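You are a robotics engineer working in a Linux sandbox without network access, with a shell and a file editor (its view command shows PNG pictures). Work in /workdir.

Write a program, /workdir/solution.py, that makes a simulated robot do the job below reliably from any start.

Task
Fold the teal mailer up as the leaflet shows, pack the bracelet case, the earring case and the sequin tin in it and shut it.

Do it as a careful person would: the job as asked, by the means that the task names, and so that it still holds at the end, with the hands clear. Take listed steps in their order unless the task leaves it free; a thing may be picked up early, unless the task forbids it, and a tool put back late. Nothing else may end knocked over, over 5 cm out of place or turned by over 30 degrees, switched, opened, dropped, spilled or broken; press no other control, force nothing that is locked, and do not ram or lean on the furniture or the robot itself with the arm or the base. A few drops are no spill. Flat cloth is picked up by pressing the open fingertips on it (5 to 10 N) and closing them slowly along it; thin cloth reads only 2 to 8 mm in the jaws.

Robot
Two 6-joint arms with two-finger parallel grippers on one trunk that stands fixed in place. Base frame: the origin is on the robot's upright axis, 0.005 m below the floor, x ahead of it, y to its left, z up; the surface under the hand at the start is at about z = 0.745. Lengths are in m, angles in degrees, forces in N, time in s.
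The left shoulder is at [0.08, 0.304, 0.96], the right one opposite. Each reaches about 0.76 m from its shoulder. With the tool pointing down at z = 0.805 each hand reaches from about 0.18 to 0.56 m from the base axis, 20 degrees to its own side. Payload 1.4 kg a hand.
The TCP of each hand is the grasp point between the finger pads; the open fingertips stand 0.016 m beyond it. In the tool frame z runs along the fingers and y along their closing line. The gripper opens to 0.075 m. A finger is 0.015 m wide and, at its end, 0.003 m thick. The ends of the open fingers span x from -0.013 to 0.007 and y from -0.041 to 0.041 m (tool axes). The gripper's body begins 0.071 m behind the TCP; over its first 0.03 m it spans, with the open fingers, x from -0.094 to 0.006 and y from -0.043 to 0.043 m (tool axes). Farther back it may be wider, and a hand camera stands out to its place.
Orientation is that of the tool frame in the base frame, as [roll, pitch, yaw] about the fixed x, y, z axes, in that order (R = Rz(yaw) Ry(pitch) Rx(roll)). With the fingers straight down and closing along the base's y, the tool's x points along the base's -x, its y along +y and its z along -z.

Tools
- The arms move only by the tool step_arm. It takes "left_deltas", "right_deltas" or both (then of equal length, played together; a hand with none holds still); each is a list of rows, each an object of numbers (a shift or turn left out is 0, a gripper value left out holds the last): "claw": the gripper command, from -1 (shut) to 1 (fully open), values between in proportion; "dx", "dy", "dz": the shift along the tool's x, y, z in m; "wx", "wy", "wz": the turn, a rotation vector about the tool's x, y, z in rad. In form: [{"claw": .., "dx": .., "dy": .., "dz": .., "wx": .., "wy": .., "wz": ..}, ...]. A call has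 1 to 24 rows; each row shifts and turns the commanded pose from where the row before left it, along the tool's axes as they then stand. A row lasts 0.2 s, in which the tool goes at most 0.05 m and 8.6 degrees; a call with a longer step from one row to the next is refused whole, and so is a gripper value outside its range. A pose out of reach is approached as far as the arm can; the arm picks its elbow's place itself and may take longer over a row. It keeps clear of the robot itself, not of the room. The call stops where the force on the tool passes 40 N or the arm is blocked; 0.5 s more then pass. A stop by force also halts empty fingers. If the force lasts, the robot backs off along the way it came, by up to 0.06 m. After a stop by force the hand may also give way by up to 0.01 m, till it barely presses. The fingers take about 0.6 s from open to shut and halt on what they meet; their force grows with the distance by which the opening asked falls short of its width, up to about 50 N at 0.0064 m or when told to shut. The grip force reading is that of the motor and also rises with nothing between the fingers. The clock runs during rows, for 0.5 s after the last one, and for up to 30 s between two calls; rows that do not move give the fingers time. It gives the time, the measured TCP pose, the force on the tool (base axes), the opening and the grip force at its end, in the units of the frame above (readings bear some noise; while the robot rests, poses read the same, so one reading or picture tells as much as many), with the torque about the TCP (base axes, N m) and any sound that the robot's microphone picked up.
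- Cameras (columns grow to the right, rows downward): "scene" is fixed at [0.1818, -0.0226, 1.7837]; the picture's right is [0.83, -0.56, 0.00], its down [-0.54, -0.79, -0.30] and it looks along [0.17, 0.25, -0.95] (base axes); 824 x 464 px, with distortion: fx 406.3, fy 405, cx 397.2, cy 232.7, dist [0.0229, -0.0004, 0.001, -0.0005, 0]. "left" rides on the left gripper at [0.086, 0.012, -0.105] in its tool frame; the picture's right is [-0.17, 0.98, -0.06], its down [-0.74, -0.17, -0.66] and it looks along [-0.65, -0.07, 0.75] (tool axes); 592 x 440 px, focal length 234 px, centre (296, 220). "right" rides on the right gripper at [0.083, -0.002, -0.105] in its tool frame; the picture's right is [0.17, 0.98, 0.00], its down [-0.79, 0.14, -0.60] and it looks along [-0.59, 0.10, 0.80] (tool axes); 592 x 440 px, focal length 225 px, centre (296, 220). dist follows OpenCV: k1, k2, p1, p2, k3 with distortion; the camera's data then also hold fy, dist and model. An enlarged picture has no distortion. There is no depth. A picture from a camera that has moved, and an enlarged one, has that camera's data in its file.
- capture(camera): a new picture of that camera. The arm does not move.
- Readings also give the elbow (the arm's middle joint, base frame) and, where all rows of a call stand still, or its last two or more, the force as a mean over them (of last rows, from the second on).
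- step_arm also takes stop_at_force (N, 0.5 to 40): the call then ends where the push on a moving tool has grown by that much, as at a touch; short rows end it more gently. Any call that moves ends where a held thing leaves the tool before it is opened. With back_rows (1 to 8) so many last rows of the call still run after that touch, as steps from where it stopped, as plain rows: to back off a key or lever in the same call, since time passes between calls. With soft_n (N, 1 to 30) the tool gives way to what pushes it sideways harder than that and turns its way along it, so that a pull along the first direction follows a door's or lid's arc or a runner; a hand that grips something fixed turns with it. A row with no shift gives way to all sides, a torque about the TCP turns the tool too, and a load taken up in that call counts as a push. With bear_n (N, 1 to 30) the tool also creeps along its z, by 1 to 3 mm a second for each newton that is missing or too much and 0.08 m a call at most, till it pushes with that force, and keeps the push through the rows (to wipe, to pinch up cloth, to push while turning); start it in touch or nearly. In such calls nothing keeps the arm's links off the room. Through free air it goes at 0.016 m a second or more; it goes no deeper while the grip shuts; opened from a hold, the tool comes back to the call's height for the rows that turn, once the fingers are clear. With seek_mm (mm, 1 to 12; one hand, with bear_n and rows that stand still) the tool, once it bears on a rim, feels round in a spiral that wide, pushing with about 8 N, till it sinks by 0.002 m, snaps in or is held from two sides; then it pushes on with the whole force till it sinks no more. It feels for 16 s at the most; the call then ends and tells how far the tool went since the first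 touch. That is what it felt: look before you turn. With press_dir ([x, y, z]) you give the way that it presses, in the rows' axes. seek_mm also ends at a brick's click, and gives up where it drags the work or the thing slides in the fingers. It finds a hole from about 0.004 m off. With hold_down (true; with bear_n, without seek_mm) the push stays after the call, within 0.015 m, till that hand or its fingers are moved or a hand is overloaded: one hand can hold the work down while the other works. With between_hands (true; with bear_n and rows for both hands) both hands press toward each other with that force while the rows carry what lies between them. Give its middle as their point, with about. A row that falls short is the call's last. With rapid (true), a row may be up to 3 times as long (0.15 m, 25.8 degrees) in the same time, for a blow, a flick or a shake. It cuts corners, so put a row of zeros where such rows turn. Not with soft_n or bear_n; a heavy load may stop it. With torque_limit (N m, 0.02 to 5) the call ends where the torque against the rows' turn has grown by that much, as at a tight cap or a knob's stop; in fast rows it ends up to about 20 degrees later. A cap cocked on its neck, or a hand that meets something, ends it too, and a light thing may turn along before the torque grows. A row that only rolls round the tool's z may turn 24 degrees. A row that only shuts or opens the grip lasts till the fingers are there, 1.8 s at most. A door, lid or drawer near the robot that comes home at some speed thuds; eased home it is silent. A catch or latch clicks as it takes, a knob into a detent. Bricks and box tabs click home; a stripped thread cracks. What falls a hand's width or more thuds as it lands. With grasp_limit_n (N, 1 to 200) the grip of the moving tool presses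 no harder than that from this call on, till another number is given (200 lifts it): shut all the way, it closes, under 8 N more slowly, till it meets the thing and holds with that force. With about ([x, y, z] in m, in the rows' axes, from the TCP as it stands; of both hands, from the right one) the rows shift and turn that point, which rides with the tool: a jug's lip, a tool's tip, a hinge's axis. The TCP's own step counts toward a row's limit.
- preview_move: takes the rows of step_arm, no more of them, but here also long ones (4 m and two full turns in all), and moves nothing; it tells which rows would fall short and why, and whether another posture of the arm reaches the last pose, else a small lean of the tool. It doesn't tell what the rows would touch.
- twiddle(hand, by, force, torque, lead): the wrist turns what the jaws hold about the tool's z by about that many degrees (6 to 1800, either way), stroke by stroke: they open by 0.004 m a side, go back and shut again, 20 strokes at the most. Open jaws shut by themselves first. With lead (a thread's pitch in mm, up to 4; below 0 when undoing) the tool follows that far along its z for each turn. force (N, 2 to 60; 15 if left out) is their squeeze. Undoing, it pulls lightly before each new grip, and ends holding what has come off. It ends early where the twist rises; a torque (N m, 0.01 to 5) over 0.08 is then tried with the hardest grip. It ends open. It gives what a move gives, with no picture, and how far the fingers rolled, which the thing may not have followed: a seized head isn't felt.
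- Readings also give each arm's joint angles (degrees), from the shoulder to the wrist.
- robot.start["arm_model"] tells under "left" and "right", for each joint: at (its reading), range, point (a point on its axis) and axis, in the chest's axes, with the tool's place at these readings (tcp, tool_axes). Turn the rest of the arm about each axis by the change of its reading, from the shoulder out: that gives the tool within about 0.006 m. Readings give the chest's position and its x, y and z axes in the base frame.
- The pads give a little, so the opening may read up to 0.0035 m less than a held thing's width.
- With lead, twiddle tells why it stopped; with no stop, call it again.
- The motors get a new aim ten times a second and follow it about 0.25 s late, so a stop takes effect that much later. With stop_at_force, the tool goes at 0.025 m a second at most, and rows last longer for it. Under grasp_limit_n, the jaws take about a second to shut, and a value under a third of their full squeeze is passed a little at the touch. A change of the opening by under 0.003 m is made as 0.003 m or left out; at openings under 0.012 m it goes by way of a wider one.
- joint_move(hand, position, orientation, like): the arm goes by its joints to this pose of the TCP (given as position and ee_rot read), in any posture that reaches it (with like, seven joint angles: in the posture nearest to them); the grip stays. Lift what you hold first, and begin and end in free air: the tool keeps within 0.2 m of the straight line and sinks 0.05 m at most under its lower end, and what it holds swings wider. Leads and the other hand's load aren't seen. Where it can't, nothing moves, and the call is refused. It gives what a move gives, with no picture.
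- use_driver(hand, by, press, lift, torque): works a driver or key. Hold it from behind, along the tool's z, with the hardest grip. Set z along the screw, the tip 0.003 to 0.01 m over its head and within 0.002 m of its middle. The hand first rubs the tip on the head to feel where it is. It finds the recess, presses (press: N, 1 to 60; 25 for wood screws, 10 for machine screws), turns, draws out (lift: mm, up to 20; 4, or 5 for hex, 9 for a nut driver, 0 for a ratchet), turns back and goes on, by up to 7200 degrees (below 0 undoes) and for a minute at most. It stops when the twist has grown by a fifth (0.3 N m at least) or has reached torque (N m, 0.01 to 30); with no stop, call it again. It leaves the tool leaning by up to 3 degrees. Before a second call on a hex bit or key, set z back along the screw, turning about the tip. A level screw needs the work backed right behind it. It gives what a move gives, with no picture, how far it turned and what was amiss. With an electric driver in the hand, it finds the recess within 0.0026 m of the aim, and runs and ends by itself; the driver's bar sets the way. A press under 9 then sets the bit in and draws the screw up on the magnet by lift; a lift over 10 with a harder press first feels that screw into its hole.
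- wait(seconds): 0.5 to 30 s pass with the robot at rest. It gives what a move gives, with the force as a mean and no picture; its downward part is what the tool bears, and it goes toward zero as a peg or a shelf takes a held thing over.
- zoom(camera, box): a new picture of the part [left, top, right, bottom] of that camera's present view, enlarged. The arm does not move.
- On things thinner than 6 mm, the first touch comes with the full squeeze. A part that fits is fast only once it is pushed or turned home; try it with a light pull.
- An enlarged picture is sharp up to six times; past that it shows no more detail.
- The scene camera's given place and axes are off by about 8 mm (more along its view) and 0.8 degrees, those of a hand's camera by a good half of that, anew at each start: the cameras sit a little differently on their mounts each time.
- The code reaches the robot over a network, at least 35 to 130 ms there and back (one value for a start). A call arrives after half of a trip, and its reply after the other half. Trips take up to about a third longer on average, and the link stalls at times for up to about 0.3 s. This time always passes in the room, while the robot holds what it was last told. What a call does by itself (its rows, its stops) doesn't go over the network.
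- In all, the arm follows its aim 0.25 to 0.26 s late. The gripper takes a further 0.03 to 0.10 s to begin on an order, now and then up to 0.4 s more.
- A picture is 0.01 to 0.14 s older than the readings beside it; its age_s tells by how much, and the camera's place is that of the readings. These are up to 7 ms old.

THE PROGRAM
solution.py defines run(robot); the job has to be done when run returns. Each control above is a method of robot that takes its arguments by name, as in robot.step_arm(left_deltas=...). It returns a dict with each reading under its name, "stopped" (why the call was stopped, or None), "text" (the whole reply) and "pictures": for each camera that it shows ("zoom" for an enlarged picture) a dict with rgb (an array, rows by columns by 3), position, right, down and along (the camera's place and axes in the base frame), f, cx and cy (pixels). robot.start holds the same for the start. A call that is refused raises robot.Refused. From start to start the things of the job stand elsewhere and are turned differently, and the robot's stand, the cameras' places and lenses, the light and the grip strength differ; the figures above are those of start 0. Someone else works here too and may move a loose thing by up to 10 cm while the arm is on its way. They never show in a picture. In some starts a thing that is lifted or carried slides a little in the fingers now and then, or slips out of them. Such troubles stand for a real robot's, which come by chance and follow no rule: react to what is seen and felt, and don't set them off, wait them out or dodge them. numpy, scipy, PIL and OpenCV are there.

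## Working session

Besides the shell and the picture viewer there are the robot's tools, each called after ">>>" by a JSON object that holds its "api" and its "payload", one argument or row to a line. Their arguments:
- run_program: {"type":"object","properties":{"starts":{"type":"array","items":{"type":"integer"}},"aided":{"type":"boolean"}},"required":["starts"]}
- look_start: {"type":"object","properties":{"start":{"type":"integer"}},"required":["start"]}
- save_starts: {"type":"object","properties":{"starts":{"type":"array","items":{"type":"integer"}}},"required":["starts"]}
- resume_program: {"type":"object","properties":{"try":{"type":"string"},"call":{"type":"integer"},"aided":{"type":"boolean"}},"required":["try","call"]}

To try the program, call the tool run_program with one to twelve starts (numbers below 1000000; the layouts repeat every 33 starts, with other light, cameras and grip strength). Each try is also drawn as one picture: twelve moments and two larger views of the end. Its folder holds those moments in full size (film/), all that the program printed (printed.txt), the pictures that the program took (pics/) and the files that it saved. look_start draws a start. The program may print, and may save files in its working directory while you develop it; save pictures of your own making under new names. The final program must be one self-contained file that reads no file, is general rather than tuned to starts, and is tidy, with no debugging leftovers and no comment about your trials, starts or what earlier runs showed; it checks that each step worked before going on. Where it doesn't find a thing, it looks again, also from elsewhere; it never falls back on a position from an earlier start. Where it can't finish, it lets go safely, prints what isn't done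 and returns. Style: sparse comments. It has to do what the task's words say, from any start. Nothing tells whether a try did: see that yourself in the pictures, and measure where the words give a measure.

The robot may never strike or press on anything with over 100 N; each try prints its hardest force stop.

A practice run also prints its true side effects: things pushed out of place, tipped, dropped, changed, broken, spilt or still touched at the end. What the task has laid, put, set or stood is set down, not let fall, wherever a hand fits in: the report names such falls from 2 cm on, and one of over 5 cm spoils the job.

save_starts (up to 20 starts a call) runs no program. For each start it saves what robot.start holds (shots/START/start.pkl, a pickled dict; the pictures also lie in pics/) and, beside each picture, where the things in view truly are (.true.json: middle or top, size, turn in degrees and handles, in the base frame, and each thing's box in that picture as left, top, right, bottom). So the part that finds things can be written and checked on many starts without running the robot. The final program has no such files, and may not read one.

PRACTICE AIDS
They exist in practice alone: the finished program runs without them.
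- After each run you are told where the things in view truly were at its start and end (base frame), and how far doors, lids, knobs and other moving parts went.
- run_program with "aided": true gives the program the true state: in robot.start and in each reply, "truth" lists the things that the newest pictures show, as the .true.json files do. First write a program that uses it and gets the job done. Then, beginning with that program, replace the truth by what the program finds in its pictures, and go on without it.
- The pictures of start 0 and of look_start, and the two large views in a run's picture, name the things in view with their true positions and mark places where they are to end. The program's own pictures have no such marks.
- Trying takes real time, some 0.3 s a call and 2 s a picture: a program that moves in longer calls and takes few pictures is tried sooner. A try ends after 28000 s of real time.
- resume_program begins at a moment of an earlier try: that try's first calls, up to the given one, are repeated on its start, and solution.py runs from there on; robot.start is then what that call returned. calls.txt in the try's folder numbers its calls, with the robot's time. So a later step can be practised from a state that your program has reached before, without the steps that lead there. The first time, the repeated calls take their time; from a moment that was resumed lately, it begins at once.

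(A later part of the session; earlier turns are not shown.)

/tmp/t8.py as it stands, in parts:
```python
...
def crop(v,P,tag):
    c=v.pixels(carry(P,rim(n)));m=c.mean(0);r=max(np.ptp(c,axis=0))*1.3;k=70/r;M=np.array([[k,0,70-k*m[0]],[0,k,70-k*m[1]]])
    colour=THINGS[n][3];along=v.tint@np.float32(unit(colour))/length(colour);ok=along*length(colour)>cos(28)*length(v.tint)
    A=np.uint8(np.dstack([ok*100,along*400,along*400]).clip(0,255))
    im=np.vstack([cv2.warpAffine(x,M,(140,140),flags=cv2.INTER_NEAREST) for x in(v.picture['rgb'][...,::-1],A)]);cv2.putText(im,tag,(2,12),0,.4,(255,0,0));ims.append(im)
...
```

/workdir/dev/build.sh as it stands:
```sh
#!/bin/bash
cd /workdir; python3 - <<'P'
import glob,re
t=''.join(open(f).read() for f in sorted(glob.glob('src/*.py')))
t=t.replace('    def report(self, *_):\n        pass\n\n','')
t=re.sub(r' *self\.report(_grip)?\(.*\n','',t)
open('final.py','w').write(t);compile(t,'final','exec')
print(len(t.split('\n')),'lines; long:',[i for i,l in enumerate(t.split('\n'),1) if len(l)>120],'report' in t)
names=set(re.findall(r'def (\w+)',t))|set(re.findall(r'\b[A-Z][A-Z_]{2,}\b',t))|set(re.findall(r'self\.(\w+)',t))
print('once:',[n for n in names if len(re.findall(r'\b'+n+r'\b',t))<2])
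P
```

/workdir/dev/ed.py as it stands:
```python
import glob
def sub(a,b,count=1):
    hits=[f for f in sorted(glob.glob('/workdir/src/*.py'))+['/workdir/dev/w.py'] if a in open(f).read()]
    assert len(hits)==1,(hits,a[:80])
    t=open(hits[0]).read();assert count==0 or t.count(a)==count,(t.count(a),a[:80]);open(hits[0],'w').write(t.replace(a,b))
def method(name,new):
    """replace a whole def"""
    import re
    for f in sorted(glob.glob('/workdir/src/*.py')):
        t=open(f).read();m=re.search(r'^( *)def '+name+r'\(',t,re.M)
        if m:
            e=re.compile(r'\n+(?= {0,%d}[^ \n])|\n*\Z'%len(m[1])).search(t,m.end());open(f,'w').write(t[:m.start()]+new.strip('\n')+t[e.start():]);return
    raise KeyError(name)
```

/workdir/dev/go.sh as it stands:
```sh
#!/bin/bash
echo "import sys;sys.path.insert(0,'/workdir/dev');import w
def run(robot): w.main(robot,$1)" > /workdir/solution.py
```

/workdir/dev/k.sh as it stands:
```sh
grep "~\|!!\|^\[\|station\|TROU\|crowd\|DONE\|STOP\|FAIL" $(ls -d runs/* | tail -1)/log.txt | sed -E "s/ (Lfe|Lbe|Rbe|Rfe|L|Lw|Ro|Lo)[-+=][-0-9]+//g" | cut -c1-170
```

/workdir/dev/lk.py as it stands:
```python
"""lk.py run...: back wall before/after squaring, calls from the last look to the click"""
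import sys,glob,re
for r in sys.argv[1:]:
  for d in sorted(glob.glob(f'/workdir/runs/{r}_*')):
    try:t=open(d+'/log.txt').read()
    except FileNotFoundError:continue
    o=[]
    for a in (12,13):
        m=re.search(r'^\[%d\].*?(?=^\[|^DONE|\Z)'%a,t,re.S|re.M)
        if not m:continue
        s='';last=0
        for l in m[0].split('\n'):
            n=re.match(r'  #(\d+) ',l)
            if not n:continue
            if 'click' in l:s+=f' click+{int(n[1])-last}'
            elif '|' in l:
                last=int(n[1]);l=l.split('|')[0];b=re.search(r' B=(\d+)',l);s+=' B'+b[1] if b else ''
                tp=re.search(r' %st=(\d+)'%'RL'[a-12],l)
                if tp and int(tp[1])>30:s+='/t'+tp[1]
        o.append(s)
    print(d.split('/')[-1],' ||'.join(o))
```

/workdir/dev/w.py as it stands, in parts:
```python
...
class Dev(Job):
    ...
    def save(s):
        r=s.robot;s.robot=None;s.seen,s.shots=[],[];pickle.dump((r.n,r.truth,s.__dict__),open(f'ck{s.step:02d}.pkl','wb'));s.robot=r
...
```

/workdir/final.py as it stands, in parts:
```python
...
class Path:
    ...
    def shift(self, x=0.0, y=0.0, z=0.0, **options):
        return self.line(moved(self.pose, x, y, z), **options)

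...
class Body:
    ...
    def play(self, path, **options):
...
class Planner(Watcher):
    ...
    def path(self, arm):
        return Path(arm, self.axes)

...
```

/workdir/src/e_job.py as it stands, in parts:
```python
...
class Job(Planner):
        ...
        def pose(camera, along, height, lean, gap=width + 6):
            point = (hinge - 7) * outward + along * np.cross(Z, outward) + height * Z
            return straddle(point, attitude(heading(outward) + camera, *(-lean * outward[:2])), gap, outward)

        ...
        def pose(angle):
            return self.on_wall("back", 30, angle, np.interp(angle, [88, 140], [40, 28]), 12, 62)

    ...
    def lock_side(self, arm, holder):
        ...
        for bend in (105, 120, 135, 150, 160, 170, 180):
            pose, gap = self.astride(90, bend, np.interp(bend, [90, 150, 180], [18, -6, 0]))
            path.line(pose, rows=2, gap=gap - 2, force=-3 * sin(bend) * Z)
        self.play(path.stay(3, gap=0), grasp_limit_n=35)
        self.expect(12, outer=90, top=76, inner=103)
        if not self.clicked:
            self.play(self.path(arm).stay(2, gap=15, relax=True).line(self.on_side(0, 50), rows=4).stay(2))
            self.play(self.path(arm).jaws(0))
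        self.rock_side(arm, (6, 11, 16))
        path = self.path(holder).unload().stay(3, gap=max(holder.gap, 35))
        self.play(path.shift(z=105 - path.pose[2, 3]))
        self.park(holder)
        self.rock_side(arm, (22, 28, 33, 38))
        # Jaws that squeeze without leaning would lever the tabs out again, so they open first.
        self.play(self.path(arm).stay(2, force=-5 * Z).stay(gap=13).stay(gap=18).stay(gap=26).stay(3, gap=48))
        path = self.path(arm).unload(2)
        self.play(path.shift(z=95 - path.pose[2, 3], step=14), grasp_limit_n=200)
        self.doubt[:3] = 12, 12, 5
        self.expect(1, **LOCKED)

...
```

```bash
cd /workdir && bash dev/k.sh; python3 dev/lk.py 137 138
```

```text
[12] lock the right wall #385 t=0 real=0
  station 25>5 L371,154,-69
  station 1 r 20
    ~457 rock_side r [ 93 -22  40] lag [-1 -4 -7] g9 F [ 5 -4 10] 376,154,743 y-70 t1 F=91 Lt=1 Ri=107 Rt=73
  #458 !! heard: click, click
    ~459 rock_side r [ 93 -22  40] lag [-2 -3 -7] g11 F [ 5 -1  9] 376,154,742 y-70 F=91 Lt=1 Ri=101 Rt=80
[13] lock the left wall #466 t=910 real=345
  station 7657>6 L417,157,-87
  station 1 l 32
    ~539 rock_side l [ 95 -23  35] lag [  2  -9 -12] g9 F [5 1 7] 425,161,746 y-85 t3 F=91 Li=106 Lt=74 Ri=99 Rt=80
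  #540 !! heard: click, click
    ~541 rock_side l [ 95 -23  34] lag [  3  -9 -13] g11 F [7 1 8] 425,161,746 y-85 t3 F=91 Li=100 Lt=81 Ri=99 Rt=80
DONE #548 t=1048 real=720
137_start35  B84 B84/t52 click+12 B88/t72 || B88 B90 B90/t50 click+19 B90/t86
138_start45  B76 B76 B81/t56 click+12 B88/t80 || B88 B88 B88/t55 click+13 B89/t81
```

```bash
cd /workdir && cat > /tmp/e.py <<'E'
exec(open('/workdir/dev/ed.py').read())
sub('(6, 11, 16))','(6, 12))')
sub('(22, 28, 33, 38))','(18, 24, 30, 36))')
sub('self.play(path.shift(z=105 - path.pose[2, 3]))','self.play(path.shift(x=-60, z=105 - path.pose[2, 3]))')
E
python3 /tmp/e.py; grep -n "def lock_side" -A42 src/e_job.py | sed -n 16,44p; bash dev/go.sh "ck='124_start35/ck12.pkl',until=14,STOP=False"
```

```text
523-        self.play(path.stay(3, gap=0), grasp_limit_n=35)
524-        self.expect(12, outer=90, top=76, inner=103)
525-        if not self.clicked:
526-            self.play(self.path(arm).stay(2, gap=15, relax=True).line(self.on_side(0, 50), rows=4).stay(2))
527-            self.play(self.path(arm).jaws(0))
528-        self.rock_side(arm, (6, 12))
529-        path = self.path(holder).unload().stay(3, gap=max(holder.gap, 35))
530-        self.play(path.shift(x=-60, z=105 - path.pose[2, 3]))
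531-        self.park(holder)
532-        self.rock_side(arm, (18, 24, 30, 36))
533-        # Jaws that squeeze without leaning would lever the tabs out again, so they open first.
534-        self.play(self.path(arm).stay(2, force=-5 * Z).stay(gap=13).stay(gap=18).stay(gap=26).stay(3, gap=48))
535-        path = self.path(arm).unload(2)
536-        self.play(path.shift(z=95 - path.pose[2, 3], step=14), grasp_limit_n=200)
537-        self.doubt[:3] = 12, 12, 5
538-        self.expect(1, **LOCKED)
539-
540-    def rock_side(self, arm, leans):
541-        """Lean inward with the doubled wall in the jaws, which draws the tabs down into their slots."""
542-        for lean in leans:
543-            if not self.clicked:
544-                self.play(self.path(arm).line(self.on_side(lean, 47), rows=4, force=-12 * Z).stay(2))
545-
546-    def seat_side(self, side):
547-        """Press on a locked wall's top, so that its tabs go all the way home."""
548-        def pose(camera, tilt, height):
549-            return frame(turn(X, tilt) @ attitude(camera), (90.5 + 2 * cos(camera), -8, height))
550-
```

>>> {"api": "resume_program", "payload": {
  "try": "124_start35",
  "call": 443,
  "aided": true
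}}

```text
start 35: the program ran to its end; ended at 1115 s after 130 calls; force stops 0; side effects: none; picture: runs/139_start35/film.png
truly, at the start (base frame, m): teal mailer middle [0.468, 0.107, 0.748], turned -176.0 degrees; bracelet case middle [0.423, -0.353, 0.764], turned 69.0 degrees; teal mailer inside top [0.469, 0.103, 0.749], turned -176.0 degrees; earring case middle [0.375, -0.254, 0.764], turned 15.0 degrees; sequin tin middle [0.321, -0.17, 0.764], turned 84.0 degrees; teal mailer right outer wall middle [0.339, 0.098, 0.748], turned to 0.0 degrees (shut 90.0, open 0.0); teal mailer right wall top middle [0.304, 0.095, 0.748], turned to 0.0 degrees (shut 90.0, open 0.0); teal mailer right inner wall middle [0.27, 0.093, 0.748], turned to 0.0 degrees (shut 90.0, open 0.0); teal mailer right front ear middle [0.34, 0.19, 0.748], turned to -0.0 degrees (shut 90.0, open 0.0); teal mailer right back ear middle [0.353, 0.007, 0.748], turned to 0.0 degrees (shut 90.0, open 0.0); teal mailer front wall middle [0.462, 0.2, 0.748], turned to 0.0 degrees (shut 90.0, open 0.0); teal mailer right lid wing middle [0.372, -0.086, 0.748], turned to 0.0 degrees (shut 90.0, open 0.0); teal mailer back wall middle [0.475, 0.014, 0.748], turned to -0.0 degrees (shut 90.0, open 0.0); order board middle [0.377, -0.287, 0.751], turned -145.0 degrees; teal mailer tuck flap middle [0.488, -0.164, 0.748], turned to -0.0 degrees (shut 90.0, open 0.0); teal mailer lid middle [0.482, -0.077, 0.748], turned to 0.0 degrees (shut 90.0, open 0.0)
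truly, at the end (base frame, m): teal mailer middle [0.439, 0.093, 0.748], turned -93.0 degrees; bracelet case middle [0.424, -0.359, 0.764], turned 70.0 degrees; teal mailer inside top [0.443, 0.093, 0.749], turned -93.0 degrees; earring case middle [0.375, -0.261, 0.764], turned 16.0 degrees; sequin tin middle [0.32, -0.178, 0.764], turned 84.0 degrees; order board middle [0.378, -0.294, 0.751], turned -145.0 degrees; teal mailer left lid wing middle [0.519, 0.2, 0.871], turned to 0.6 degrees (shut 90.0, open 0.0); teal mailer left wall top middle [0.444, 0.188, 0.811], turned to 81.9 degrees (shut 90.0, open 0.0); teal mailer left front ear middle [0.409, 0.189, 0.778], turned to 89.5 degrees (shut 90.0, open 0.0); teal mailer left outer wall middle [0.444, 0.191, 0.78], turned to 89.6 degrees (shut 90.0, open 0.0); teal mailer left inner wall middle [0.443, 0.184, 0.781], turned to 97.4 degrees (shut 90.0, open 0.0); polishing cloth middle [0.698, 0.539, 0.764], its own corners [[0.767, 0.599, 0.747], [0.719, 0.619, 0.754], [0.651, 0.454, 0.747], [0.774, 0.505, 0.759]], 29% lying open
truly, parts that move: teal mailer right outer wall turns from 90 (shut) to 0 (open) degrees: 0 at the start, 0 to 90.4 on the way, 89.6 at the end; teal mailer right wall top turns from 90 (shut) to 0 (open) degrees: 0 at the start, 0 to 106.8 on the way, 80.4 at the end; teal mailer right inner wall turns from 90 (shut) to 0 (open) degrees: 0 at the start, -4.8 to 105.1 on the way, 98.9 at the end; teal mailer right front ear turns from 90 (shut) to 0 (open) degrees: -0 at the start, -0 to 90 on the way, 89.5 at the end; teal mailer right back ear turns from 90 (shut) to 0 (open) degrees: 0 at the start, 0 to 90 on the way, 89.5 at the end; teal mailer front wall turns from 90 (shut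) to 0 (open) degrees: 0 at the start, 0 to 90.3 on the way, 89.6 at the end; teal mailer right lid wing turns from 90 (shut) to 0 (open) degrees: 0 at the start, 0 to 0.3 on the way, -0 at the end; teal mailer back wall turns from 90 (shut) to 0 (open) degrees: -0 at the start, -0 to 90.1 on the way, 89.6 at the end
```

```bash
cd /workdir && bash dev/k.sh; python3 dev/lk.py 139; cat > dev/ends.py <<'E'
"""ends.py run: last zoom and last hand picture of each try -> dev/a.png"""
import sys,glob;from PIL import Image,ImageDraw
D=sorted(glob.glob(f'/workdir/runs/{sys.argv[1]}_*'));w,h=400,300
M=Image.new('RGB',(4*w,-(-len(D)//4)*h))
for i,d in enumerate(D):
    im=Image.open(sorted(glob.glob(d+'/pics/*_zoom.png'),key=lambda f:int(f.split('/')[-1].split('_')[0]))[-1]).convert('RGB');W,H=im.size
    im=im.crop((W/2-H*.6,H*.05,W/2+H*.6,H*.95)).resize((w,h)).point(lambda v:255*(v/255)**.75);ImageDraw.Draw(im).text((3,3),d.split('/')[-1],fill='yellow');M.paste(im,(i%4*w,i//4*h))
M.save('/workdir/dev/a.png')
E
python3 dev/ends.py 131
```

```text
[12] lock the right wall #443 t=0 real=0
  station 1 r 20
  #498 !! heard: click, click
[13] lock the left wall #506 t=1000 real=293
  station 1 l 32
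  #568 !! heard: click, click
DONE #573 t=1115 real=640
139_start35  B84/t55 click+8 B88/t80 || B90/t53 click+14 B90/t82
```

View /workdir/dev/a.png

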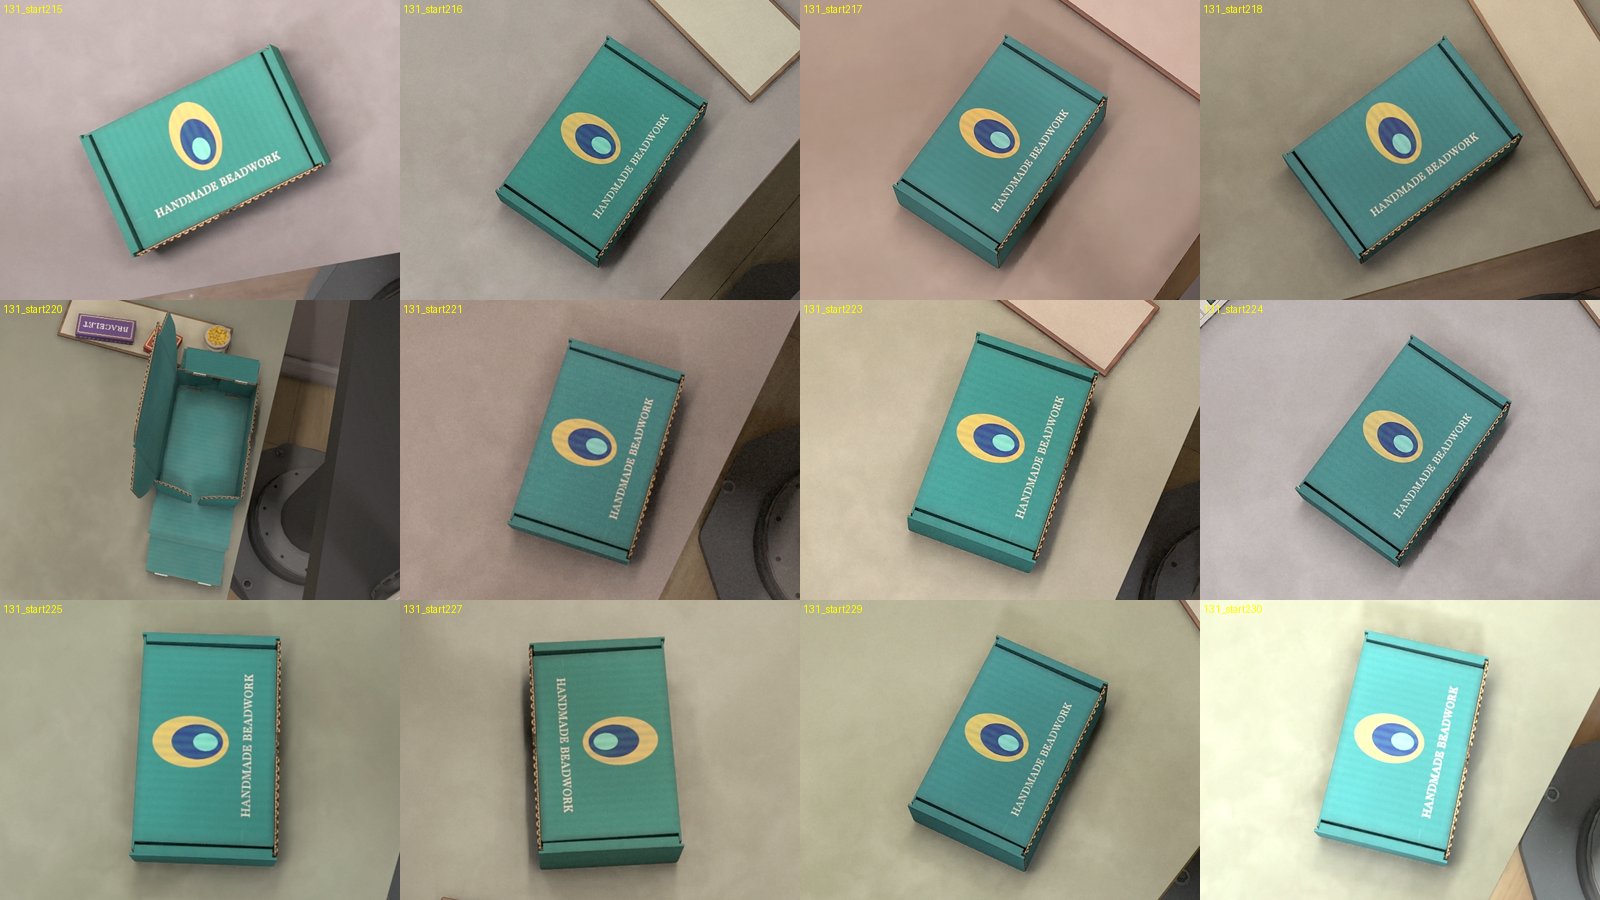

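```bash
cd /workdir; cat > solution.py <<'E'
import sys;sys.path.insert(0,'/workdir/dev');import graft
def run(robot): graft.go(robot,'132_start220/ck12.pkl',(388,212,-41),{'right outer':51,'right top':32,'right inner':71,'back':83,'front':84},13,STOP=False,TRACE=('rock_side',))
E
```

```text
(no output)
```

>>> {"api": "resume_program", "payload": {
  "try": "131_start220",
  "call": 433,
  "aided": true
}}

```text
start 220: the program ran to its end; ended at 930 s after 51 calls; force stops 0; side effects: none; picture: runs/140_start220/film.png
truly, at the start (base frame, m): teal mailer middle [0.428, 0.252, 0.741], turned -101.0 degrees; bracelet case middle [0.55, -0.058, 0.757], turned 6.0 degrees; teal mailer inside top [0.432, 0.252, 0.743], turned -101.0 degrees; earring case middle [0.449, -0.055, 0.757], turned 164.0 degrees; sequin tin middle [0.362, -0.089, 0.757], turned 165.0 degrees; teal mailer front wall middle [0.337, 0.269, 0.741], turned to 0.0 degrees (shut 90.0, open 0.0); teal mailer right front ear middle [0.316, 0.149, 0.741], turned to -0.0 degrees (shut 90.0, open 0.0); teal mailer right outer wall middle [0.404, 0.124, 0.741], turned to 0.0 degrees (shut 90.0, open 0.0); teal mailer right inner wall middle [0.392, 0.056, 0.741], turned to 0.0 degrees (shut 90.0, open 0.0); teal mailer right wall top middle [0.398, 0.09, 0.741], turned to 0.0 degrees (shut 90.0, open 0.0); teal mailer left front ear middle [0.36, 0.389, 0.741], turned to -0.0 degrees (shut 90.0, open 0.0); teal mailer back wall middle [0.52, 0.235, 0.741], turned to -0.0 degrees (shut 90.0, open 0.0); teal mailer left outer wall middle [0.452, 0.38, 0.741], turned to 0.0 degrees (shut 90.0, open 0.0); teal mailer right back ear middle [0.496, 0.115, 0.741], turned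 to 0.0 degrees (shut 90.0, open 0.0); order board middle [0.484, -0.078, 0.744], turned -92.0 degrees; teal mailer left wall top middle [0.458, 0.414, 0.741], turned to 0.0 degrees (shut 90.0, open 0.0)
truly, at the end (base frame, m): teal mailer middle [0.367, 0.215, 0.741], turned -51.0 degrees; bracelet case middle [0.55, -0.058, 0.757], turned 6.0 degrees; teal mailer inside top [0.37, 0.217, 0.743], turned -51.0 degrees; earring case middle [0.449, -0.055, 0.757], turned 164.0 degrees; sequin tin middle [0.362, -0.089, 0.757], turned 165.0 degrees; teal mailer left lid wing middle [0.357, 0.349, 0.864], turned to 0.1 degrees (shut 90.0, open 0.0); teal mailer left inner wall middle [0.242, 0.367, 0.754], turned to 24.0 degrees (shut 90.0, open 0.0); teal mailer tuck flap middle [0.435, 0.271, 0.949], turned to 17.5 degrees (shut 90.0, open 0.0); teal mailer left wall top middle [0.262, 0.342, 0.741], turned to 0.6 degrees (shut 90.0, open 0.0); teal mailer left back ear middle [0.331, 0.314, 0.772], turned to 81.2 degrees (shut 90.0, open 0.0); teal mailer left outer wall middle [0.284, 0.315, 0.741], turned to 0.1 degrees (shut 90.0, open 0.0); teal mailer lid middle [0.426, 0.264, 0.863], turned to -11.2 degrees (shut 90.0, open 0.0); teal mailer left front ear middle [0.277, 0.269, 0.772], turned to 82.5 degrees (shut 90.0, open 0.0); order board middle [0.484, -0.078, 0.744], turned -92.0 degrees; teal mailer back wall middle [0.415, 0.254, 0.773], turned to 88.1 degrees (shut 90.0, open 0.0); teal mailer front wall middle [0.319, 0.175, 0.773], turned to 89.2 degrees (shut 90.0, open 0.0)
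truly, parts that move: teal mailer front wall turns from 90 (shut) to 0 (open) degrees: 0 at the start, 0 to 89.9 on the way, 89.2 at the end; teal mailer right front ear turns from 90 (shut) to 0 (open) degrees: -0 at the start, -0 to 90 on the way, 89.6 at the end; teal mailer right outer wall turns from 90 (shut) to 0 (open) degrees: 0 at the start, 0 to 90.4 on the way, 89.7 at the end; teal mailer right inner wall turns from 90 (shut) to 0 (open) degrees: 0 at the start, 0 to 119.5 on the way, 102.7 at the end; teal mailer right wall top turns from 90 (shut) to 0 (open) degrees: 0 at the start, 0 to 79.6 on the way, 76.5 at the end; teal mailer left front ear turns from 90 (shut) to 0 (open) degrees: -0 at the start, -0 to 82.6 on the way, 82.5 at the end; teal mailer back wall turns from 90 (shut) to 0 (open) degrees: -0 at the start, -0 to 88.1 on the way, 88.1 at the end; teal mailer left outer wall turns from 90 (shut) to 0 (open) degrees: 0 at the start, 0 to 0.6 on the way, 0.1 at the end
```

```bash
cd /workdir && bash dev/k.sh; bash dev/build.sh; cp final.py solution.py
```

```text
[12] lock the right wall #360 t=0 real=0
  station 253>25 L378,210,-50
  station 21 r 32
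    crowd,strain,risk [ 0  0 18]  r: room3@[2, 14] l:
    ~400 rock_side r [ 94 -24  40] lag [-2 -8 -7] g9 F [ 3 -5 12] 374,213,741 y-50 B=83 F=90 Lt=1 Ri=116 Rt=64
    ~402 rock_side r [ 94 -25  40] lag [-2 -7 -7] g11 F [ 3 -7 12] 374,214,741 y-49 B=83 F=90 Lt=1 Ri=109 Rt=71
  #405 !! heard: click, click
    ~406 rock_side r [ 95 -24  40] lag [-4 -6 -7] g13 F [ 4 -5 13] 373,216,741 y-49 B=84 F=90 Ri=101 Rt=80
DONE #411 t=930 real=180
2221 lines; long: [] False
once: ['run', 'CC_STAT_AREA', 'RETR_EXTERNAL', 'MORPH_ELLIPSE', 'TCP', 'CHAIN_APPROX_NONE', 'BORDER_CONSTANT', 'MORPH_CLOSE', 'INTER_LINEAR', 'MORPH_GRADIENT']
```

```bash
cd /workdir && cp -r src old/src_141 && cmp final.py solution.py
```

```text
(no output)
```

>>> {"api": "run_program", "payload": {
  "starts": [330,331,332,333,334,335,336,337,338,339,340,341]
}}

```text
start 330: the program ran to its end; ended at 1464 s after 760 calls; force stops 0; side effects: none; picture: runs/141_start330/film.png
truly, at the start (base frame, m): teal mailer middle [0.313, 0.252, 0.746], turned -47.0 degrees; bracelet case middle [0.46, -0.031, 0.762], turned 32.0 degrees; teal mailer inside top [0.316, 0.255, 0.748], turned -47.0 degrees; earring case middle [0.335, -0.006, 0.762], turned -83.0 degrees; sequin tin middle [0.271, -0.007, 0.762], turned 52.0 degrees; order board middle [0.38, -0.026, 0.749], turned -93.0 degrees; teal mailer right front ear middle [0.33, 0.1, 0.746], turned to -0.0 degrees (shut 90.0, open 0.0); teal mailer left outer wall middle [0.224, 0.347, 0.746], turned to 0.0 degrees (shut 90.0, open 0.0); teal mailer front wall middle [0.245, 0.188, 0.746], turned to 0.0 degrees (shut 90.0, open 0.0); teal mailer left wall top middle [0.2, 0.372, 0.746], turned to 0.0 degrees (shut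 90.0, open 0.0); teal mailer left front ear middle [0.162, 0.278, 0.746], turned to -0.0 degrees (shut 90.0, open 0.0); teal mailer left back ear middle [0.296, 0.404, 0.746], turned to 0.0 degrees (shut 90.0, open 0.0); teal mailer right wall top middle [0.426, 0.132, 0.746], turned to 0.0 degrees (shut 90.0, open 0.0); teal mailer right outer wall middle [0.402, 0.157, 0.746], turned to 0.0 degrees (shut 90.0, open 0.0); teal mailer right inner wall middle [0.449, 0.106, 0.746], turned to 0.0 degrees (shut 90.0, open 0.0); teal mailer back wall middle [0.381, 0.316, 0.746], turned to -0.0 degrees (shut 90.0, open 0.0)
truly, at the end (base frame, m): teal mailer middle [0.367, 0.16, 0.746], turned -74.0 degrees; teal mailer left wall top middle [0.341, 0.252, 0.809], turned to 90.0 degrees (shut 90.0, open 0.0); teal mailer left outer wall middle [0.341, 0.255, 0.778], turned to 89.6 degrees (shut 90.0, open 0.0); teal mailer left lid wing middle [0.344, 0.244, 0.784], turned to 89.1 degrees (shut 90.0, open 0.0); order board middle [0.381, -0.027, 0.749], turned -94.0 degrees; polishing cloth middle [0.386, 0.869, 0.762], its own corners [[0.427, 0.951, 0.745], [0.375, 0.951, 0.752], [0.376, 0.773, 0.745], [0.47, 0.867, 0.758]], 29% lying open; teal mailer right front ear middle [0.36, 0.059, 0.777], turned to 89.5 degrees (shut 90.0, open 0.0); teal mailer right wall top middle [0.393, 0.069, 0.809], turned to 91.1 degrees (shut 90.0, open 0.0); teal mailer lid middle [0.368, 0.16, 0.807], turned to 91.0 degrees (shut 90.0, open 0.0); teal mailer right outer wall middle [0.394, 0.065, 0.778], turned to 89.6 degrees (shut 90.0, open 0.0); teal mailer right inner wall middle [0.392, 0.072, 0.778], turned to 88.3 degrees (shut 90.0, open 0.0); teal mailer right lid wing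 middle [0.391, 0.079, 0.784], turned to 95.5 degrees (shut 90.0, open 0.0)
truly, parts that move: teal mailer right front ear turns from 90 (shut) to 0 (open) degrees: -0 at the start, -53.3 to 139.1 on the way, 89.5 at the end; teal mailer left outer wall turns from 90 (shut) to 0 (open) degrees: 0 at the start, -0.1 to 90.5 on the way, 89.6 at the end; teal mailer front wall turns from 90 (shut) to 0 (open) degrees: 0 at the start, 0 to 155.8 on the way, 89.2 at the end; teal mailer left wall top turns from 90 (shut) to 0 (open) degrees: 0 at the start, -0.6 to 100.1 on the way, 90 at the end; teal mailer left front ear turns from 90 (shut) to 0 (open) degrees: -0 at the start, -53.3 to 152.5 on the way, 89.5 at the end; teal mailer left back ear turns from 90 (shut) to 0 (open) degrees: 0 at the start, -63.2 to 153.1 on the way, 89.6 at the end; teal mailer right wall top turns from 90 (shut) to 0 (open) degrees: 0 at the start, -1.2 to 99.5 on the way, 91.1 at the end; teal mailer right outer wall turns from 90 (shut) to 0 (open) degrees: 0 at the start, 0 to 90.4 on the way, 89.6 at the end
The mailer is packed and shut.

start 331: the program ran to its end; ended at 1618 s after 825 calls; force stops 0; side effects: none; picture: runs/141_start331/film.png
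truly, at the start (base frame, m): teal mailer middle [0.364, 0.125, 0.744], turned -90.0 degrees; bracelet case middle [0.287, -0.121, 0.761], turned -158.0 degrees; teal mailer inside top [0.368, 0.125, 0.746], turned -90.0 degrees; earring case middle [0.392, -0.113, 0.761], turned 57.0 degrees; sequin tin middle [0.469, -0.104, 0.761], turned 154.0 degrees; teal mailer front wall middle [0.272, 0.126, 0.744], turned to 0.0 degrees (shut 90.0, open 0.0); order board middle [0.367, -0.101, 0.748], turned 96.0 degrees; teal mailer right inner wall middle [0.363, -0.074, 0.744], turned to -0.0 degrees (shut 90.0, open 0.0); teal mailer right wall top middle [0.364, -0.04, 0.744], turned to -0.0 degrees (shut 90.0, open 0.0); teal mailer right front ear middle [0.272, 0.003, 0.744], turned to -0.0 degrees (shut 90.0, open 0.0); teal mailer right outer wall middle [0.364, -0.005, 0.744], turned to 0.0 degrees (shut 90.0, open 0.0); teal mailer left front ear middle [0.273, 0.248, 0.744], turned to -0.0 degrees (shut 90.0, open 0.0); teal mailer back wall middle [0.457, 0.125, 0.744], turned to -0.0 degrees (shut 90.0, open 0.0); teal mailer left outer wall middle [0.365, 0.255, 0.744], turned to -0.0 degrees (shut 90.0, open 0.0); teal mailer right back ear middle [0.455, 0.003, 0.744], turned to 0.0 degrees (shut 90.0, open 0.0); teal mailer left wall top middle [0.365, 0.29, 0.744], turned to 0.0 degrees (shut 90.0, open 0.0)
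truly, at the end (base frame, m): teal mailer middle [0.365, 0.129, 0.744], turned -79.0 degrees; order board middle [0.373, -0.103, 0.747], turned 93.0 degrees; teal mailer left wall top middle [0.347, 0.222, 0.807], turned to 88.0 degrees (shut 90.0, open 0.0); teal mailer left outer wall middle [0.346, 0.226, 0.776], turned to 89.6 degrees (shut 90.0, open 0.0); teal mailer right wall top middle [0.383, 0.035, 0.807], turned to 93.0 degrees (shut 90.0, open 0.0); teal mailer left front ear middle [0.313, 0.216, 0.775], turned to 89.5 degrees (shut 90.0, open 0.0); teal mailer right front ear middle [0.349, 0.029, 0.775], turned to 89.5 degrees (shut 90.0, open 0.0); teal mailer left inner wall middle [0.348, 0.219, 0.776], turned to 91.4 degrees (shut 90.0, open 0.0); teal mailer left lid wing middle [0.348, 0.215, 0.781], turned to 89.1 degrees (shut 90.0, open 0.0); teal mailer right outer wall middle [0.384, 0.032, 0.776], turned to 89.6 degrees (shut 90.0, open 0.0); teal mailer right inner wall middle [0.382, 0.039, 0.776], turned to 86.3 degrees (shut 90.0, open 0.0); teal mailer right lid wing middle [0.382, 0.043, 0.781], turned to 89.1 degrees (shut 90.0, open 0.0); polishing cloth middle [0.552, 0.799, 0.76], its own corners [[0.605, 0.874, 0.743], [0.553, 0.883, 0.75], [0.527, 0.706, 0.743], [0.634, 0.785, 0.756]], 29% lying open
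truly, parts that move: teal mailer front wall turns from 90 (shut) to 0 (open) degrees: 0 at the start, 0 to 152.3 on the way, 89.2 at the end; teal mailer right inner wall turns from 90 (shut) to 0 (open) degrees: -0 at the start, -3.5 to 111.2 on the way, 86.3 at the end; teal mailer right wall top turns from 90 (shut) to 0 (open) degrees: -0 at the start, -0.1 to 103.3 on the way, 93 at the end; teal mailer right front ear turns from 90 (shut) to 0 (open) degrees: -0 at the start, -41.7 to 151.4 on the way, 89.5 at the end; teal mailer right outer wall turns from 90 (shut) to 0 (open) degrees: 0 at the start, 0 to 90.4 on the way, 89.6 at the end; teal mailer left front ear turns from 90 (shut) to 0 (open) degrees: -0 at the start, -41.7 to 151.3 on the way, 89.5 at the end; teal mailer back wall turns from 90 (shut) to 0 (open) degrees: -0 at the start, -0 to 159.2 on the way, 91.2 at the end; teal mailer left outer wall turns from 90 (shut) to 0 (open) degrees: -0 at the start, -0.1 to 90.5 on the way, 89.6 at the end
While trying to lock the left wall: the left hand cannot reach [334.0, 448.0, 801.0].
The mailer is packed and shut.

start 332: the program ran to its end; ended at 1513 s after 810 calls; force stops 0; side effects: none; picture: runs/141_start332/film.png
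truly, at the start (base frame, m): teal mailer middle [0.468, 0.107, 0.748], turned -176.0 degrees; bracelet case middle [0.423, -0.353, 0.764], turned 69.0 degrees; teal mailer inside top [0.469, 0.103, 0.749], turned -176.0 degrees; earring case middle [0.375, -0.254, 0.764], turned 15.0 degrees; sequin tin middle [0.321, -0.17, 0.764], turned 84.0 degrees; teal mailer right inner wall middle [0.27, 0.093, 0.748], turned to 0.0 degrees (shut 90.0, open 0.0); teal mailer right wall top middle [0.304, 0.095, 0.748], turned to 0.0 degrees (shut 90.0, open 0.0); teal mailer right outer wall middle [0.339, 0.098, 0.748], turned to 0.0 degrees (shut 90.0, open 0.0); teal mailer right back ear middle [0.353, 0.007, 0.748], turned to 0.0 degrees (shut 90.0, open 0.0); teal mailer right front ear middle [0.34, 0.19, 0.748], turned to -0.0 degrees (shut 90.0, open 0.0); order board middle [0.377, -0.287, 0.751], turned -145.0 degrees; teal mailer right lid wing middle [0.372, -0.086, 0.748], turned to 0.0 degrees (shut 90.0, open 0.0); teal mailer back wall middle [0.475, 0.014, 0.748], turned to -0.0 degrees (shut 90.0, open 0.0); teal mailer tuck flap middle [0.488, -0.164, 0.748], turned to -0.0 degrees (shut 90.0, open 0.0); teal mailer front wall middle [0.462, 0.2, 0.748], turned to 0.0 degrees (shut 90.0, open 0.0); teal mailer lid middle [0.482, -0.077, 0.748], turned to 0.0 degrees (shut 90.0, open 0.0)
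truly, at the end (base frame, m): teal mailer middle [0.407, 0.056, 0.748], turned -91.0 degrees; order board middle [0.381, -0.298, 0.751], turned -143.0 degrees; teal mailer left wall top middle [0.408, 0.152, 0.811], turned to 89.9 degrees (shut 90.0, open 0.0); polishing cloth middle [0.698, 0.539, 0.764], its own corners [[0.767, 0.599, 0.747], [0.719, 0.619, 0.754], [0.651, 0.454, 0.747], [0.774, 0.505, 0.759]], 29% lying open
truly, parts that move: teal mailer right inner wall turns from 90 (shut) to 0 (open) degrees: 0 at the start, -3.7 to 110.5 on the way, 88.5 at the end; teal mailer right wall top turns from 90 (shut) to 0 (open) degrees: 0 at the start, 0 to 99.4 on the way, 90.9 at the end; teal mailer right outer wall turns from 90 (shut) to 0 (open) degrees: 0 at the start, 0 to 90.4 on the way, 89.6 at the end; teal mailer right back ear turns from 90 (shut) to 0 (open) degrees: 0 at the start, -66 to 156.6 on the way, 89.5 at the end; teal mailer right front ear turns from 90 (shut) to 0 (open) degrees: -0 at the start, -44 to 154 on the way, 89.5 at the end; teal mailer right lid wing turns from 90 (shut) to 0 (open) degrees: 0 at the start, 0 to 172 on the way, 93.2 at the end; teal mailer back wall turns from 90 (shut) to 0 (open) degrees: -0 at the start, -0 to 157.6 on the way, 91.2 at the end; teal mailer tuck flap turns from 90 (shut) to 0 (open) degrees: -0 at the start, -0 to 132.2 on the way, 88.6 at the end
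The mailer is packed and shut.

start 333: the program ran to its end; ended at 1450 s after 761 calls; force stops 1, the hardest at 40 N; side effects: none; picture: runs/141_start333/film.png
truly, at the start (base frame, m): teal mailer middle [0.441, 0.228, 0.747], turned -104.0 degrees; bracelet case middle [0.57, -0.175, 0.763], turned 155.0 degrees; teal mailer inside top [0.445, 0.227, 0.749], turned -104.0 degrees; earring case middle [0.453, -0.131, 0.763], turned -142.0 degrees; sequin tin middle [0.361, -0.133, 0.763], turned 45.0 degrees; teal mailer front wall middle [0.351, 0.25, 0.747], turned to 0.0 degrees (shut 90.0, open 0.0); teal mailer right front ear middle [0.323, 0.131, 0.747], turned to -0.0 degrees (shut 90.0, open 0.0); teal mailer right outer wall middle [0.41, 0.102, 0.747], turned to 0.0 degrees (shut 90.0, open 0.0); teal mailer right wall top middle [0.402, 0.068, 0.747], turned to 0.0 degrees (shut 90.0, open 0.0); teal mailer right inner wall middle [0.394, 0.034, 0.747], turned to 0.0 degrees (shut 90.0, open 0.0); teal mailer left front ear middle [0.38, 0.369, 0.747], turned to -0.0 degrees (shut 90.0, open 0.0); teal mailer back wall middle [0.531, 0.206, 0.747], turned to -0.0 degrees (shut 90.0, open 0.0); teal mailer right back ear middle [0.501, 0.088, 0.747], turned to 0.0 degrees (shut 90.0, open 0.0); teal mailer left outer wall middle [0.471, 0.355, 0.747], turned to 0.0 degrees (shut 90.0, open 0.0); teal mailer left wall top middle [0.479, 0.388, 0.747], turned to 0.0 degrees (shut 90.0, open 0.0); teal mailer left back ear middle [0.559, 0.326, 0.747], turned to 0.0 degrees (shut 90.0, open 0.0)
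truly, at the end (base frame, m): teal mailer middle [0.398, 0.086, 0.747], turned -83.0 degrees; order board middle [0.485, -0.15, 0.75], turned -96.0 degrees; teal mailer right wall top middle [0.41, -0.009, 0.81], turned to 93.6 degrees (shut 90.0, open 0.0); teal mailer right front ear middle [0.376, -0.013, 0.778], turned to 89.5 degrees (shut 90.0, open 0.0); teal mailer right outer wall middle [0.411, -0.012, 0.779], turned to 89.6 degrees (shut 90.0, open 0.0); teal mailer right inner wall middle [0.41, -0.005, 0.779], turned to 85.8 degrees (shut 90.0, open 0.0); teal mailer right lid wing middle [0.409, 0.001, 0.784], turned to 93.6 degrees (shut 90.0, open 0.0); polishing cloth middle [0.601, 0.75, 0.763], its own corners [[0.652, 0.827, 0.746], [0.6, 0.833, 0.753], [0.58, 0.656, 0.746], [0.684, 0.738, 0.759]], 29% lying open; teal mailer left wall top middle [0.386, 0.18, 0.81], turned to 90.7 degrees (shut 90.0, open 0.0); teal mailer left outer wall middle [0.386, 0.184, 0.779], turned to 89.6 degrees (shut 90.0, open 0.0); teal mailer left front ear middle [0.352, 0.176, 0.778], turned to 89.5 degrees (shut 90.0, open 0.0); teal mailer front wall middle [0.337, 0.078, 0.778], turned to 89.2 degrees (shut 90.0, open 0.0); teal mailer tuck flap middle [0.34, 0.078, 0.777], turned to 88.6 degrees (shut 90.0, open 0.0); teal mailer left inner wall middle [0.387, 0.176, 0.779], turned to 88.6 degrees (shut 90.0, open 0.0); teal mailer lid middle [0.399, 0.086, 0.808], turned to 91.0 degrees (shut 90.0, open 0.0); teal mailer left lid wing middle [0.388, 0.171, 0.784], turned to 93.4 degrees (shut 90.0, open 0.0)
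truly, parts that move: teal mailer front wall turns from 90 (shut) to 0 (open) degrees: 0 at the start, 0 to 156 on the way, 89.2 at the end; teal mailer right front ear turns from 90 (shut) to 0 (open) degrees: -0 at the start, -53.4 to 152.1 on the way, 89.5 at the end; teal mailer right outer wall turns from 90 (shut) to 0 (open) degrees: 0 at the start, -0.7 to 90.4 on the way, 89.6 at the end; teal mailer right wall top turns from 90 (shut) to 0 (open) degrees: 0 at the start, -0.6 to 101 on the way, 93.6 at the end; teal mailer right inner wall turns from 90 (shut) to 0 (open) degrees: 0 at the start, 0 to 111.2 on the way, 85.8 at the end; teal mailer left front ear turns from 90 (shut) to 0 (open) degrees: -0 at the start, -53.4 to 154.4 on the way, 89.5 at the end; teal mailer back wall turns from 90 (shut) to 0 (open) degrees: -0 at the start, -0.1 to 158.7 on the way, 91.2 at the end; teal mailer right back ear turns from 90 (shut) to 0 (open) degrees: 0 at the start, -69.7 to 158.3 on the way, 89.5 at the end
While trying to start the front wall: stopped in row 4 (left hand): the force on the tool passed its limit at 40 N (the readings are from after the stop); the commanded pose is now the measured one.
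The mailer is packed and shut.

start 334: the program ran to its end; ended at 1569 s after 810 calls; force stops 0; side effects: none; picture: runs/141_start334/film.png
truly, at the start (base frame, m): teal mailer middle [0.431, 0.388, 0.744], turned -49.0 degrees; bracelet case middle [0.592, -0.025, 0.76], turned -60.0 degrees; teal mailer inside top [0.434, 0.391, 0.746], turned -49.0 degrees; earring case middle [0.513, 0.022, 0.76], turned 76.0 degrees; sequin tin middle [0.443, 0.087, 0.76], turned 46.0 degrees; teal mailer front wall middle [0.361, 0.327, 0.744], turned to 0.0 degrees (shut 90.0, open 0.0); teal mailer left front ear middle [0.281, 0.419, 0.744], turned to -0.0 degrees (shut 90.0, open 0.0); teal mailer right front ear middle [0.443, 0.236, 0.744], turned to -0.0 degrees (shut 90.0, open 0.0); teal mailer left outer wall middle [0.345, 0.486, 0.744], turned to 0.0 degrees (shut 90.0, open 0.0); teal mailer left wall top middle [0.322, 0.512, 0.744], turned to 0.0 degrees (shut 90.0, open 0.0); teal mailer left inner wall middle [0.299, 0.538, 0.744], turned to 0.0 degrees (shut 90.0, open 0.0); teal mailer right outer wall middle [0.517, 0.291, 0.744], turned to 0.0 degrees (shut 90.0, open 0.0); teal mailer back wall middle [0.501, 0.45, 0.744], turned to -0.0 degrees (shut 90.0, open 0.0); teal mailer right wall top middle [0.54, 0.265, 0.744], turned to 0.0 degrees (shut 90.0, open 0.0); teal mailer left back ear middle [0.419, 0.541, 0.744], turned to 0.0 degrees (shut 90.0, open 0.0); teal mailer right inner wall middle [0.563, 0.239, 0.744], turned to 0.0 degrees (shut 90.0, open 0.0)
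truly, at the end (base frame, m): teal mailer left wall top middle [0.352, 0.333, 0.807], turned to 90.7 degrees (shut 90.0, open 0.0); teal mailer left outer wall middle [0.351, 0.336, 0.776], turned to 89.6 degrees (shut 90.0, open 0.0); teal mailer left inner wall middle [0.353, 0.329, 0.776], turned to 88.7 degrees (shut 90.0, open 0.0); teal mailer left lid wing middle [0.354, 0.324, 0.782], turned to 94.0 degrees (shut 90.0, open 0.0); teal mailer left front ear middle [0.318, 0.325, 0.775], turned to 89.5 degrees (shut 90.0, open 0.0); teal mailer lid middle [0.375, 0.241, 0.805], turned to 91.0 degrees (shut 90.0, open 0.0); teal mailer back wall middle [0.434, 0.255, 0.776], turned to 91.2 degrees (shut 90.0, open 0.0); teal mailer tuck flap middle [0.318, 0.226, 0.775], turned to 88.6 degrees (shut 90.0, open 0.0); teal mailer front wall middle [0.315, 0.226, 0.776], turned to 89.2 degrees (shut 90.0, open 0.0); polishing cloth middle [0.495, 0.881, 0.76], its own corners [[0.534, 0.964, 0.743], [0.482, 0.963, 0.751], [0.488, 0.785, 0.743], [0.579, 0.882, 0.756]], 29% lying open
truly, parts that move: teal mailer front wall turns from 90 (shut) to 0 (open) degrees: 0 at the start, 0 to 149.2 on the way, 89.2 at the end; teal mailer left front ear turns from 90 (shut) to 0 (open) degrees: -0 at the start, -28.8 to 158.4 on the way, 89.5 at the end; teal mailer right front ear turns from 90 (shut) to 0 (open) degrees: -0 at the start, -28.8 to 152.1 on the way, 89.5 at the end; teal mailer left outer wall turns from 90 (shut) to 0 (open) degrees: 0 at the start, -0.1 to 90.5 on the way, 89.6 at the end; teal mailer left wall top turns from 90 (shut) to 0 (open) degrees: 0 at the start, -0.2 to 104.6 on the way, 90.7 at the end; teal mailer left inner wall turns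 from 90 (shut) to 0 (open) degrees: 0 at the start, -0.8 to 106.7 on the way, 88.7 at the end; teal mailer right outer wall turns from 90 (shut) to 0 (open) degrees: 0 at the start, -0.2 to 90.4 on the way, 89.6 at the end; teal mailer back wall turns from 90 (shut) to 0 (open) degrees: -0 at the start, -0.2 to 142.4 on the way, 91.2 at the end
The mailer is packed and shut.

start 335: the program ran to its end; ended at 1605 s after 833 calls; force stops 0; side effects: none; picture: runs/141_start335/film.png
truly, at the start (base frame, m): teal mailer middle [0.438, 0.118, 0.737], turned -114.0 degrees; bracelet case middle [0.47, -0.264, 0.753], turned 171.0 degrees; teal mailer inside top [0.442, 0.116, 0.739], turned -114.0 degrees; earring case middle [0.352, -0.247, 0.753], turned -33.0 degrees; sequin tin middle [0.288, -0.221, 0.753], turned 109.0 degrees; teal mailer right front ear middle [0.304, 0.044, 0.737], turned to -0.0 degrees (shut 90.0, open 0.0); order board middle [0.381, -0.24, 0.74], turned -98.0 degrees; teal mailer front wall middle [0.353, 0.156, 0.737], turned to 0.0 degrees (shut 90.0, open 0.0); teal mailer right outer wall middle [0.384, -0.001, 0.737], turned to 0.0 degrees (shut 90.0, open 0.0); teal mailer right inner wall middle [0.356, -0.064, 0.737], turned to 0.0 degrees (shut 90.0, open 0.0); teal mailer right wall top middle [0.37, -0.032, 0.737], turned to 0.0 degrees (shut 90.0, open 0.0); teal mailer right back ear middle [0.471, -0.032, 0.737], turned to 0.0 degrees (shut 90.0, open 0.0); teal mailer left front ear middle [0.405, 0.267, 0.737], turned to -0.0 degrees (shut 90.0, open 0.0); teal mailer back wall middle [0.523, 0.079, 0.737], turned to -0.0 degrees (shut 90.0, open 0.0); teal mailer right lid wing middle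 [0.561, -0.059, 0.737], turned to 0.0 degrees (shut 90.0, open 0.0); teal mailer left outer wall middle [0.492, 0.236, 0.737], turned to 0.0 degrees (shut 90.0, open 0.0)
truly, at the end (base frame, m): teal mailer middle [0.419, 0.058, 0.737], turned -80.0 degrees; order board middle [0.382, -0.239, 0.74], turned -98.0 degrees; teal mailer right front ear middle [0.402, -0.042, 0.768], turned to 89.5 degrees (shut 90.0, open 0.0); teal mailer right wall top middle [0.436, -0.036, 0.8], turned to 92.8 degrees (shut 90.0, open 0.0); teal mailer right outer wall middle [0.437, -0.039, 0.769], turned to 89.6 degrees (shut 90.0, open 0.0); polishing cloth middle [0.695, 0.611, 0.753], its own corners [[0.762, 0.675, 0.736], [0.713, 0.693, 0.743], [0.654, 0.524, 0.736], [0.773, 0.582, 0.749]], 29% lying open; teal mailer right inner wall middle [0.436, -0.032, 0.769], turned to 86.5 degrees (shut 90.0, open 0.0); teal mailer right lid wing middle [0.435, -0.026, 0.774], turned to 93.7 degrees (shut 90.0, open 0.0)
truly, parts that move: teal mailer right front ear turns from 90 (shut) to 0 (open) degrees: -0 at the start, -45.4 to 155.4 on the way, 89.5 at the end; teal mailer front wall turns from 90 (shut) to 0 (open) degrees: 0 at the start, 0 to 153.5 on the way, 89.2 at the end; teal mailer right outer wall turns from 90 (shut) to 0 (open) degrees: 0 at the start, -0.1 to 90.4 on the way, 89.6 at the end; teal mailer right inner wall turns from 90 (shut) to 0 (open) degrees: 0 at the start, -2.6 to 104 on the way, 86.5 at the end; teal mailer right wall top turns from 90 (shut) to 0 (open) degrees: 0 at the start, 0 to 106.1 on the way, 92.8 at the end; teal mailer right back ear turns from 90 (shut) to 0 (open) degrees: 0 at the start, -48.2 to 156.4 on the way, 89.5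 at the end; teal mailer left front ear turns from 90 (shut) to 0 (open) degrees: -0 at the start, -45.4 to 155.9 on the way, 89.5 at the end; teal mailer back wall turns from 90 (shut) to 0 (open) degrees: -0 at the start, -0.1 to 152.3 on the way, 91.2 at the end
The mailer is packed and shut.

start 336: the program ran to its end; ended at 1425 s after 771 calls; force stops 0; side effects: none; picture: runs/141_start336/film.png
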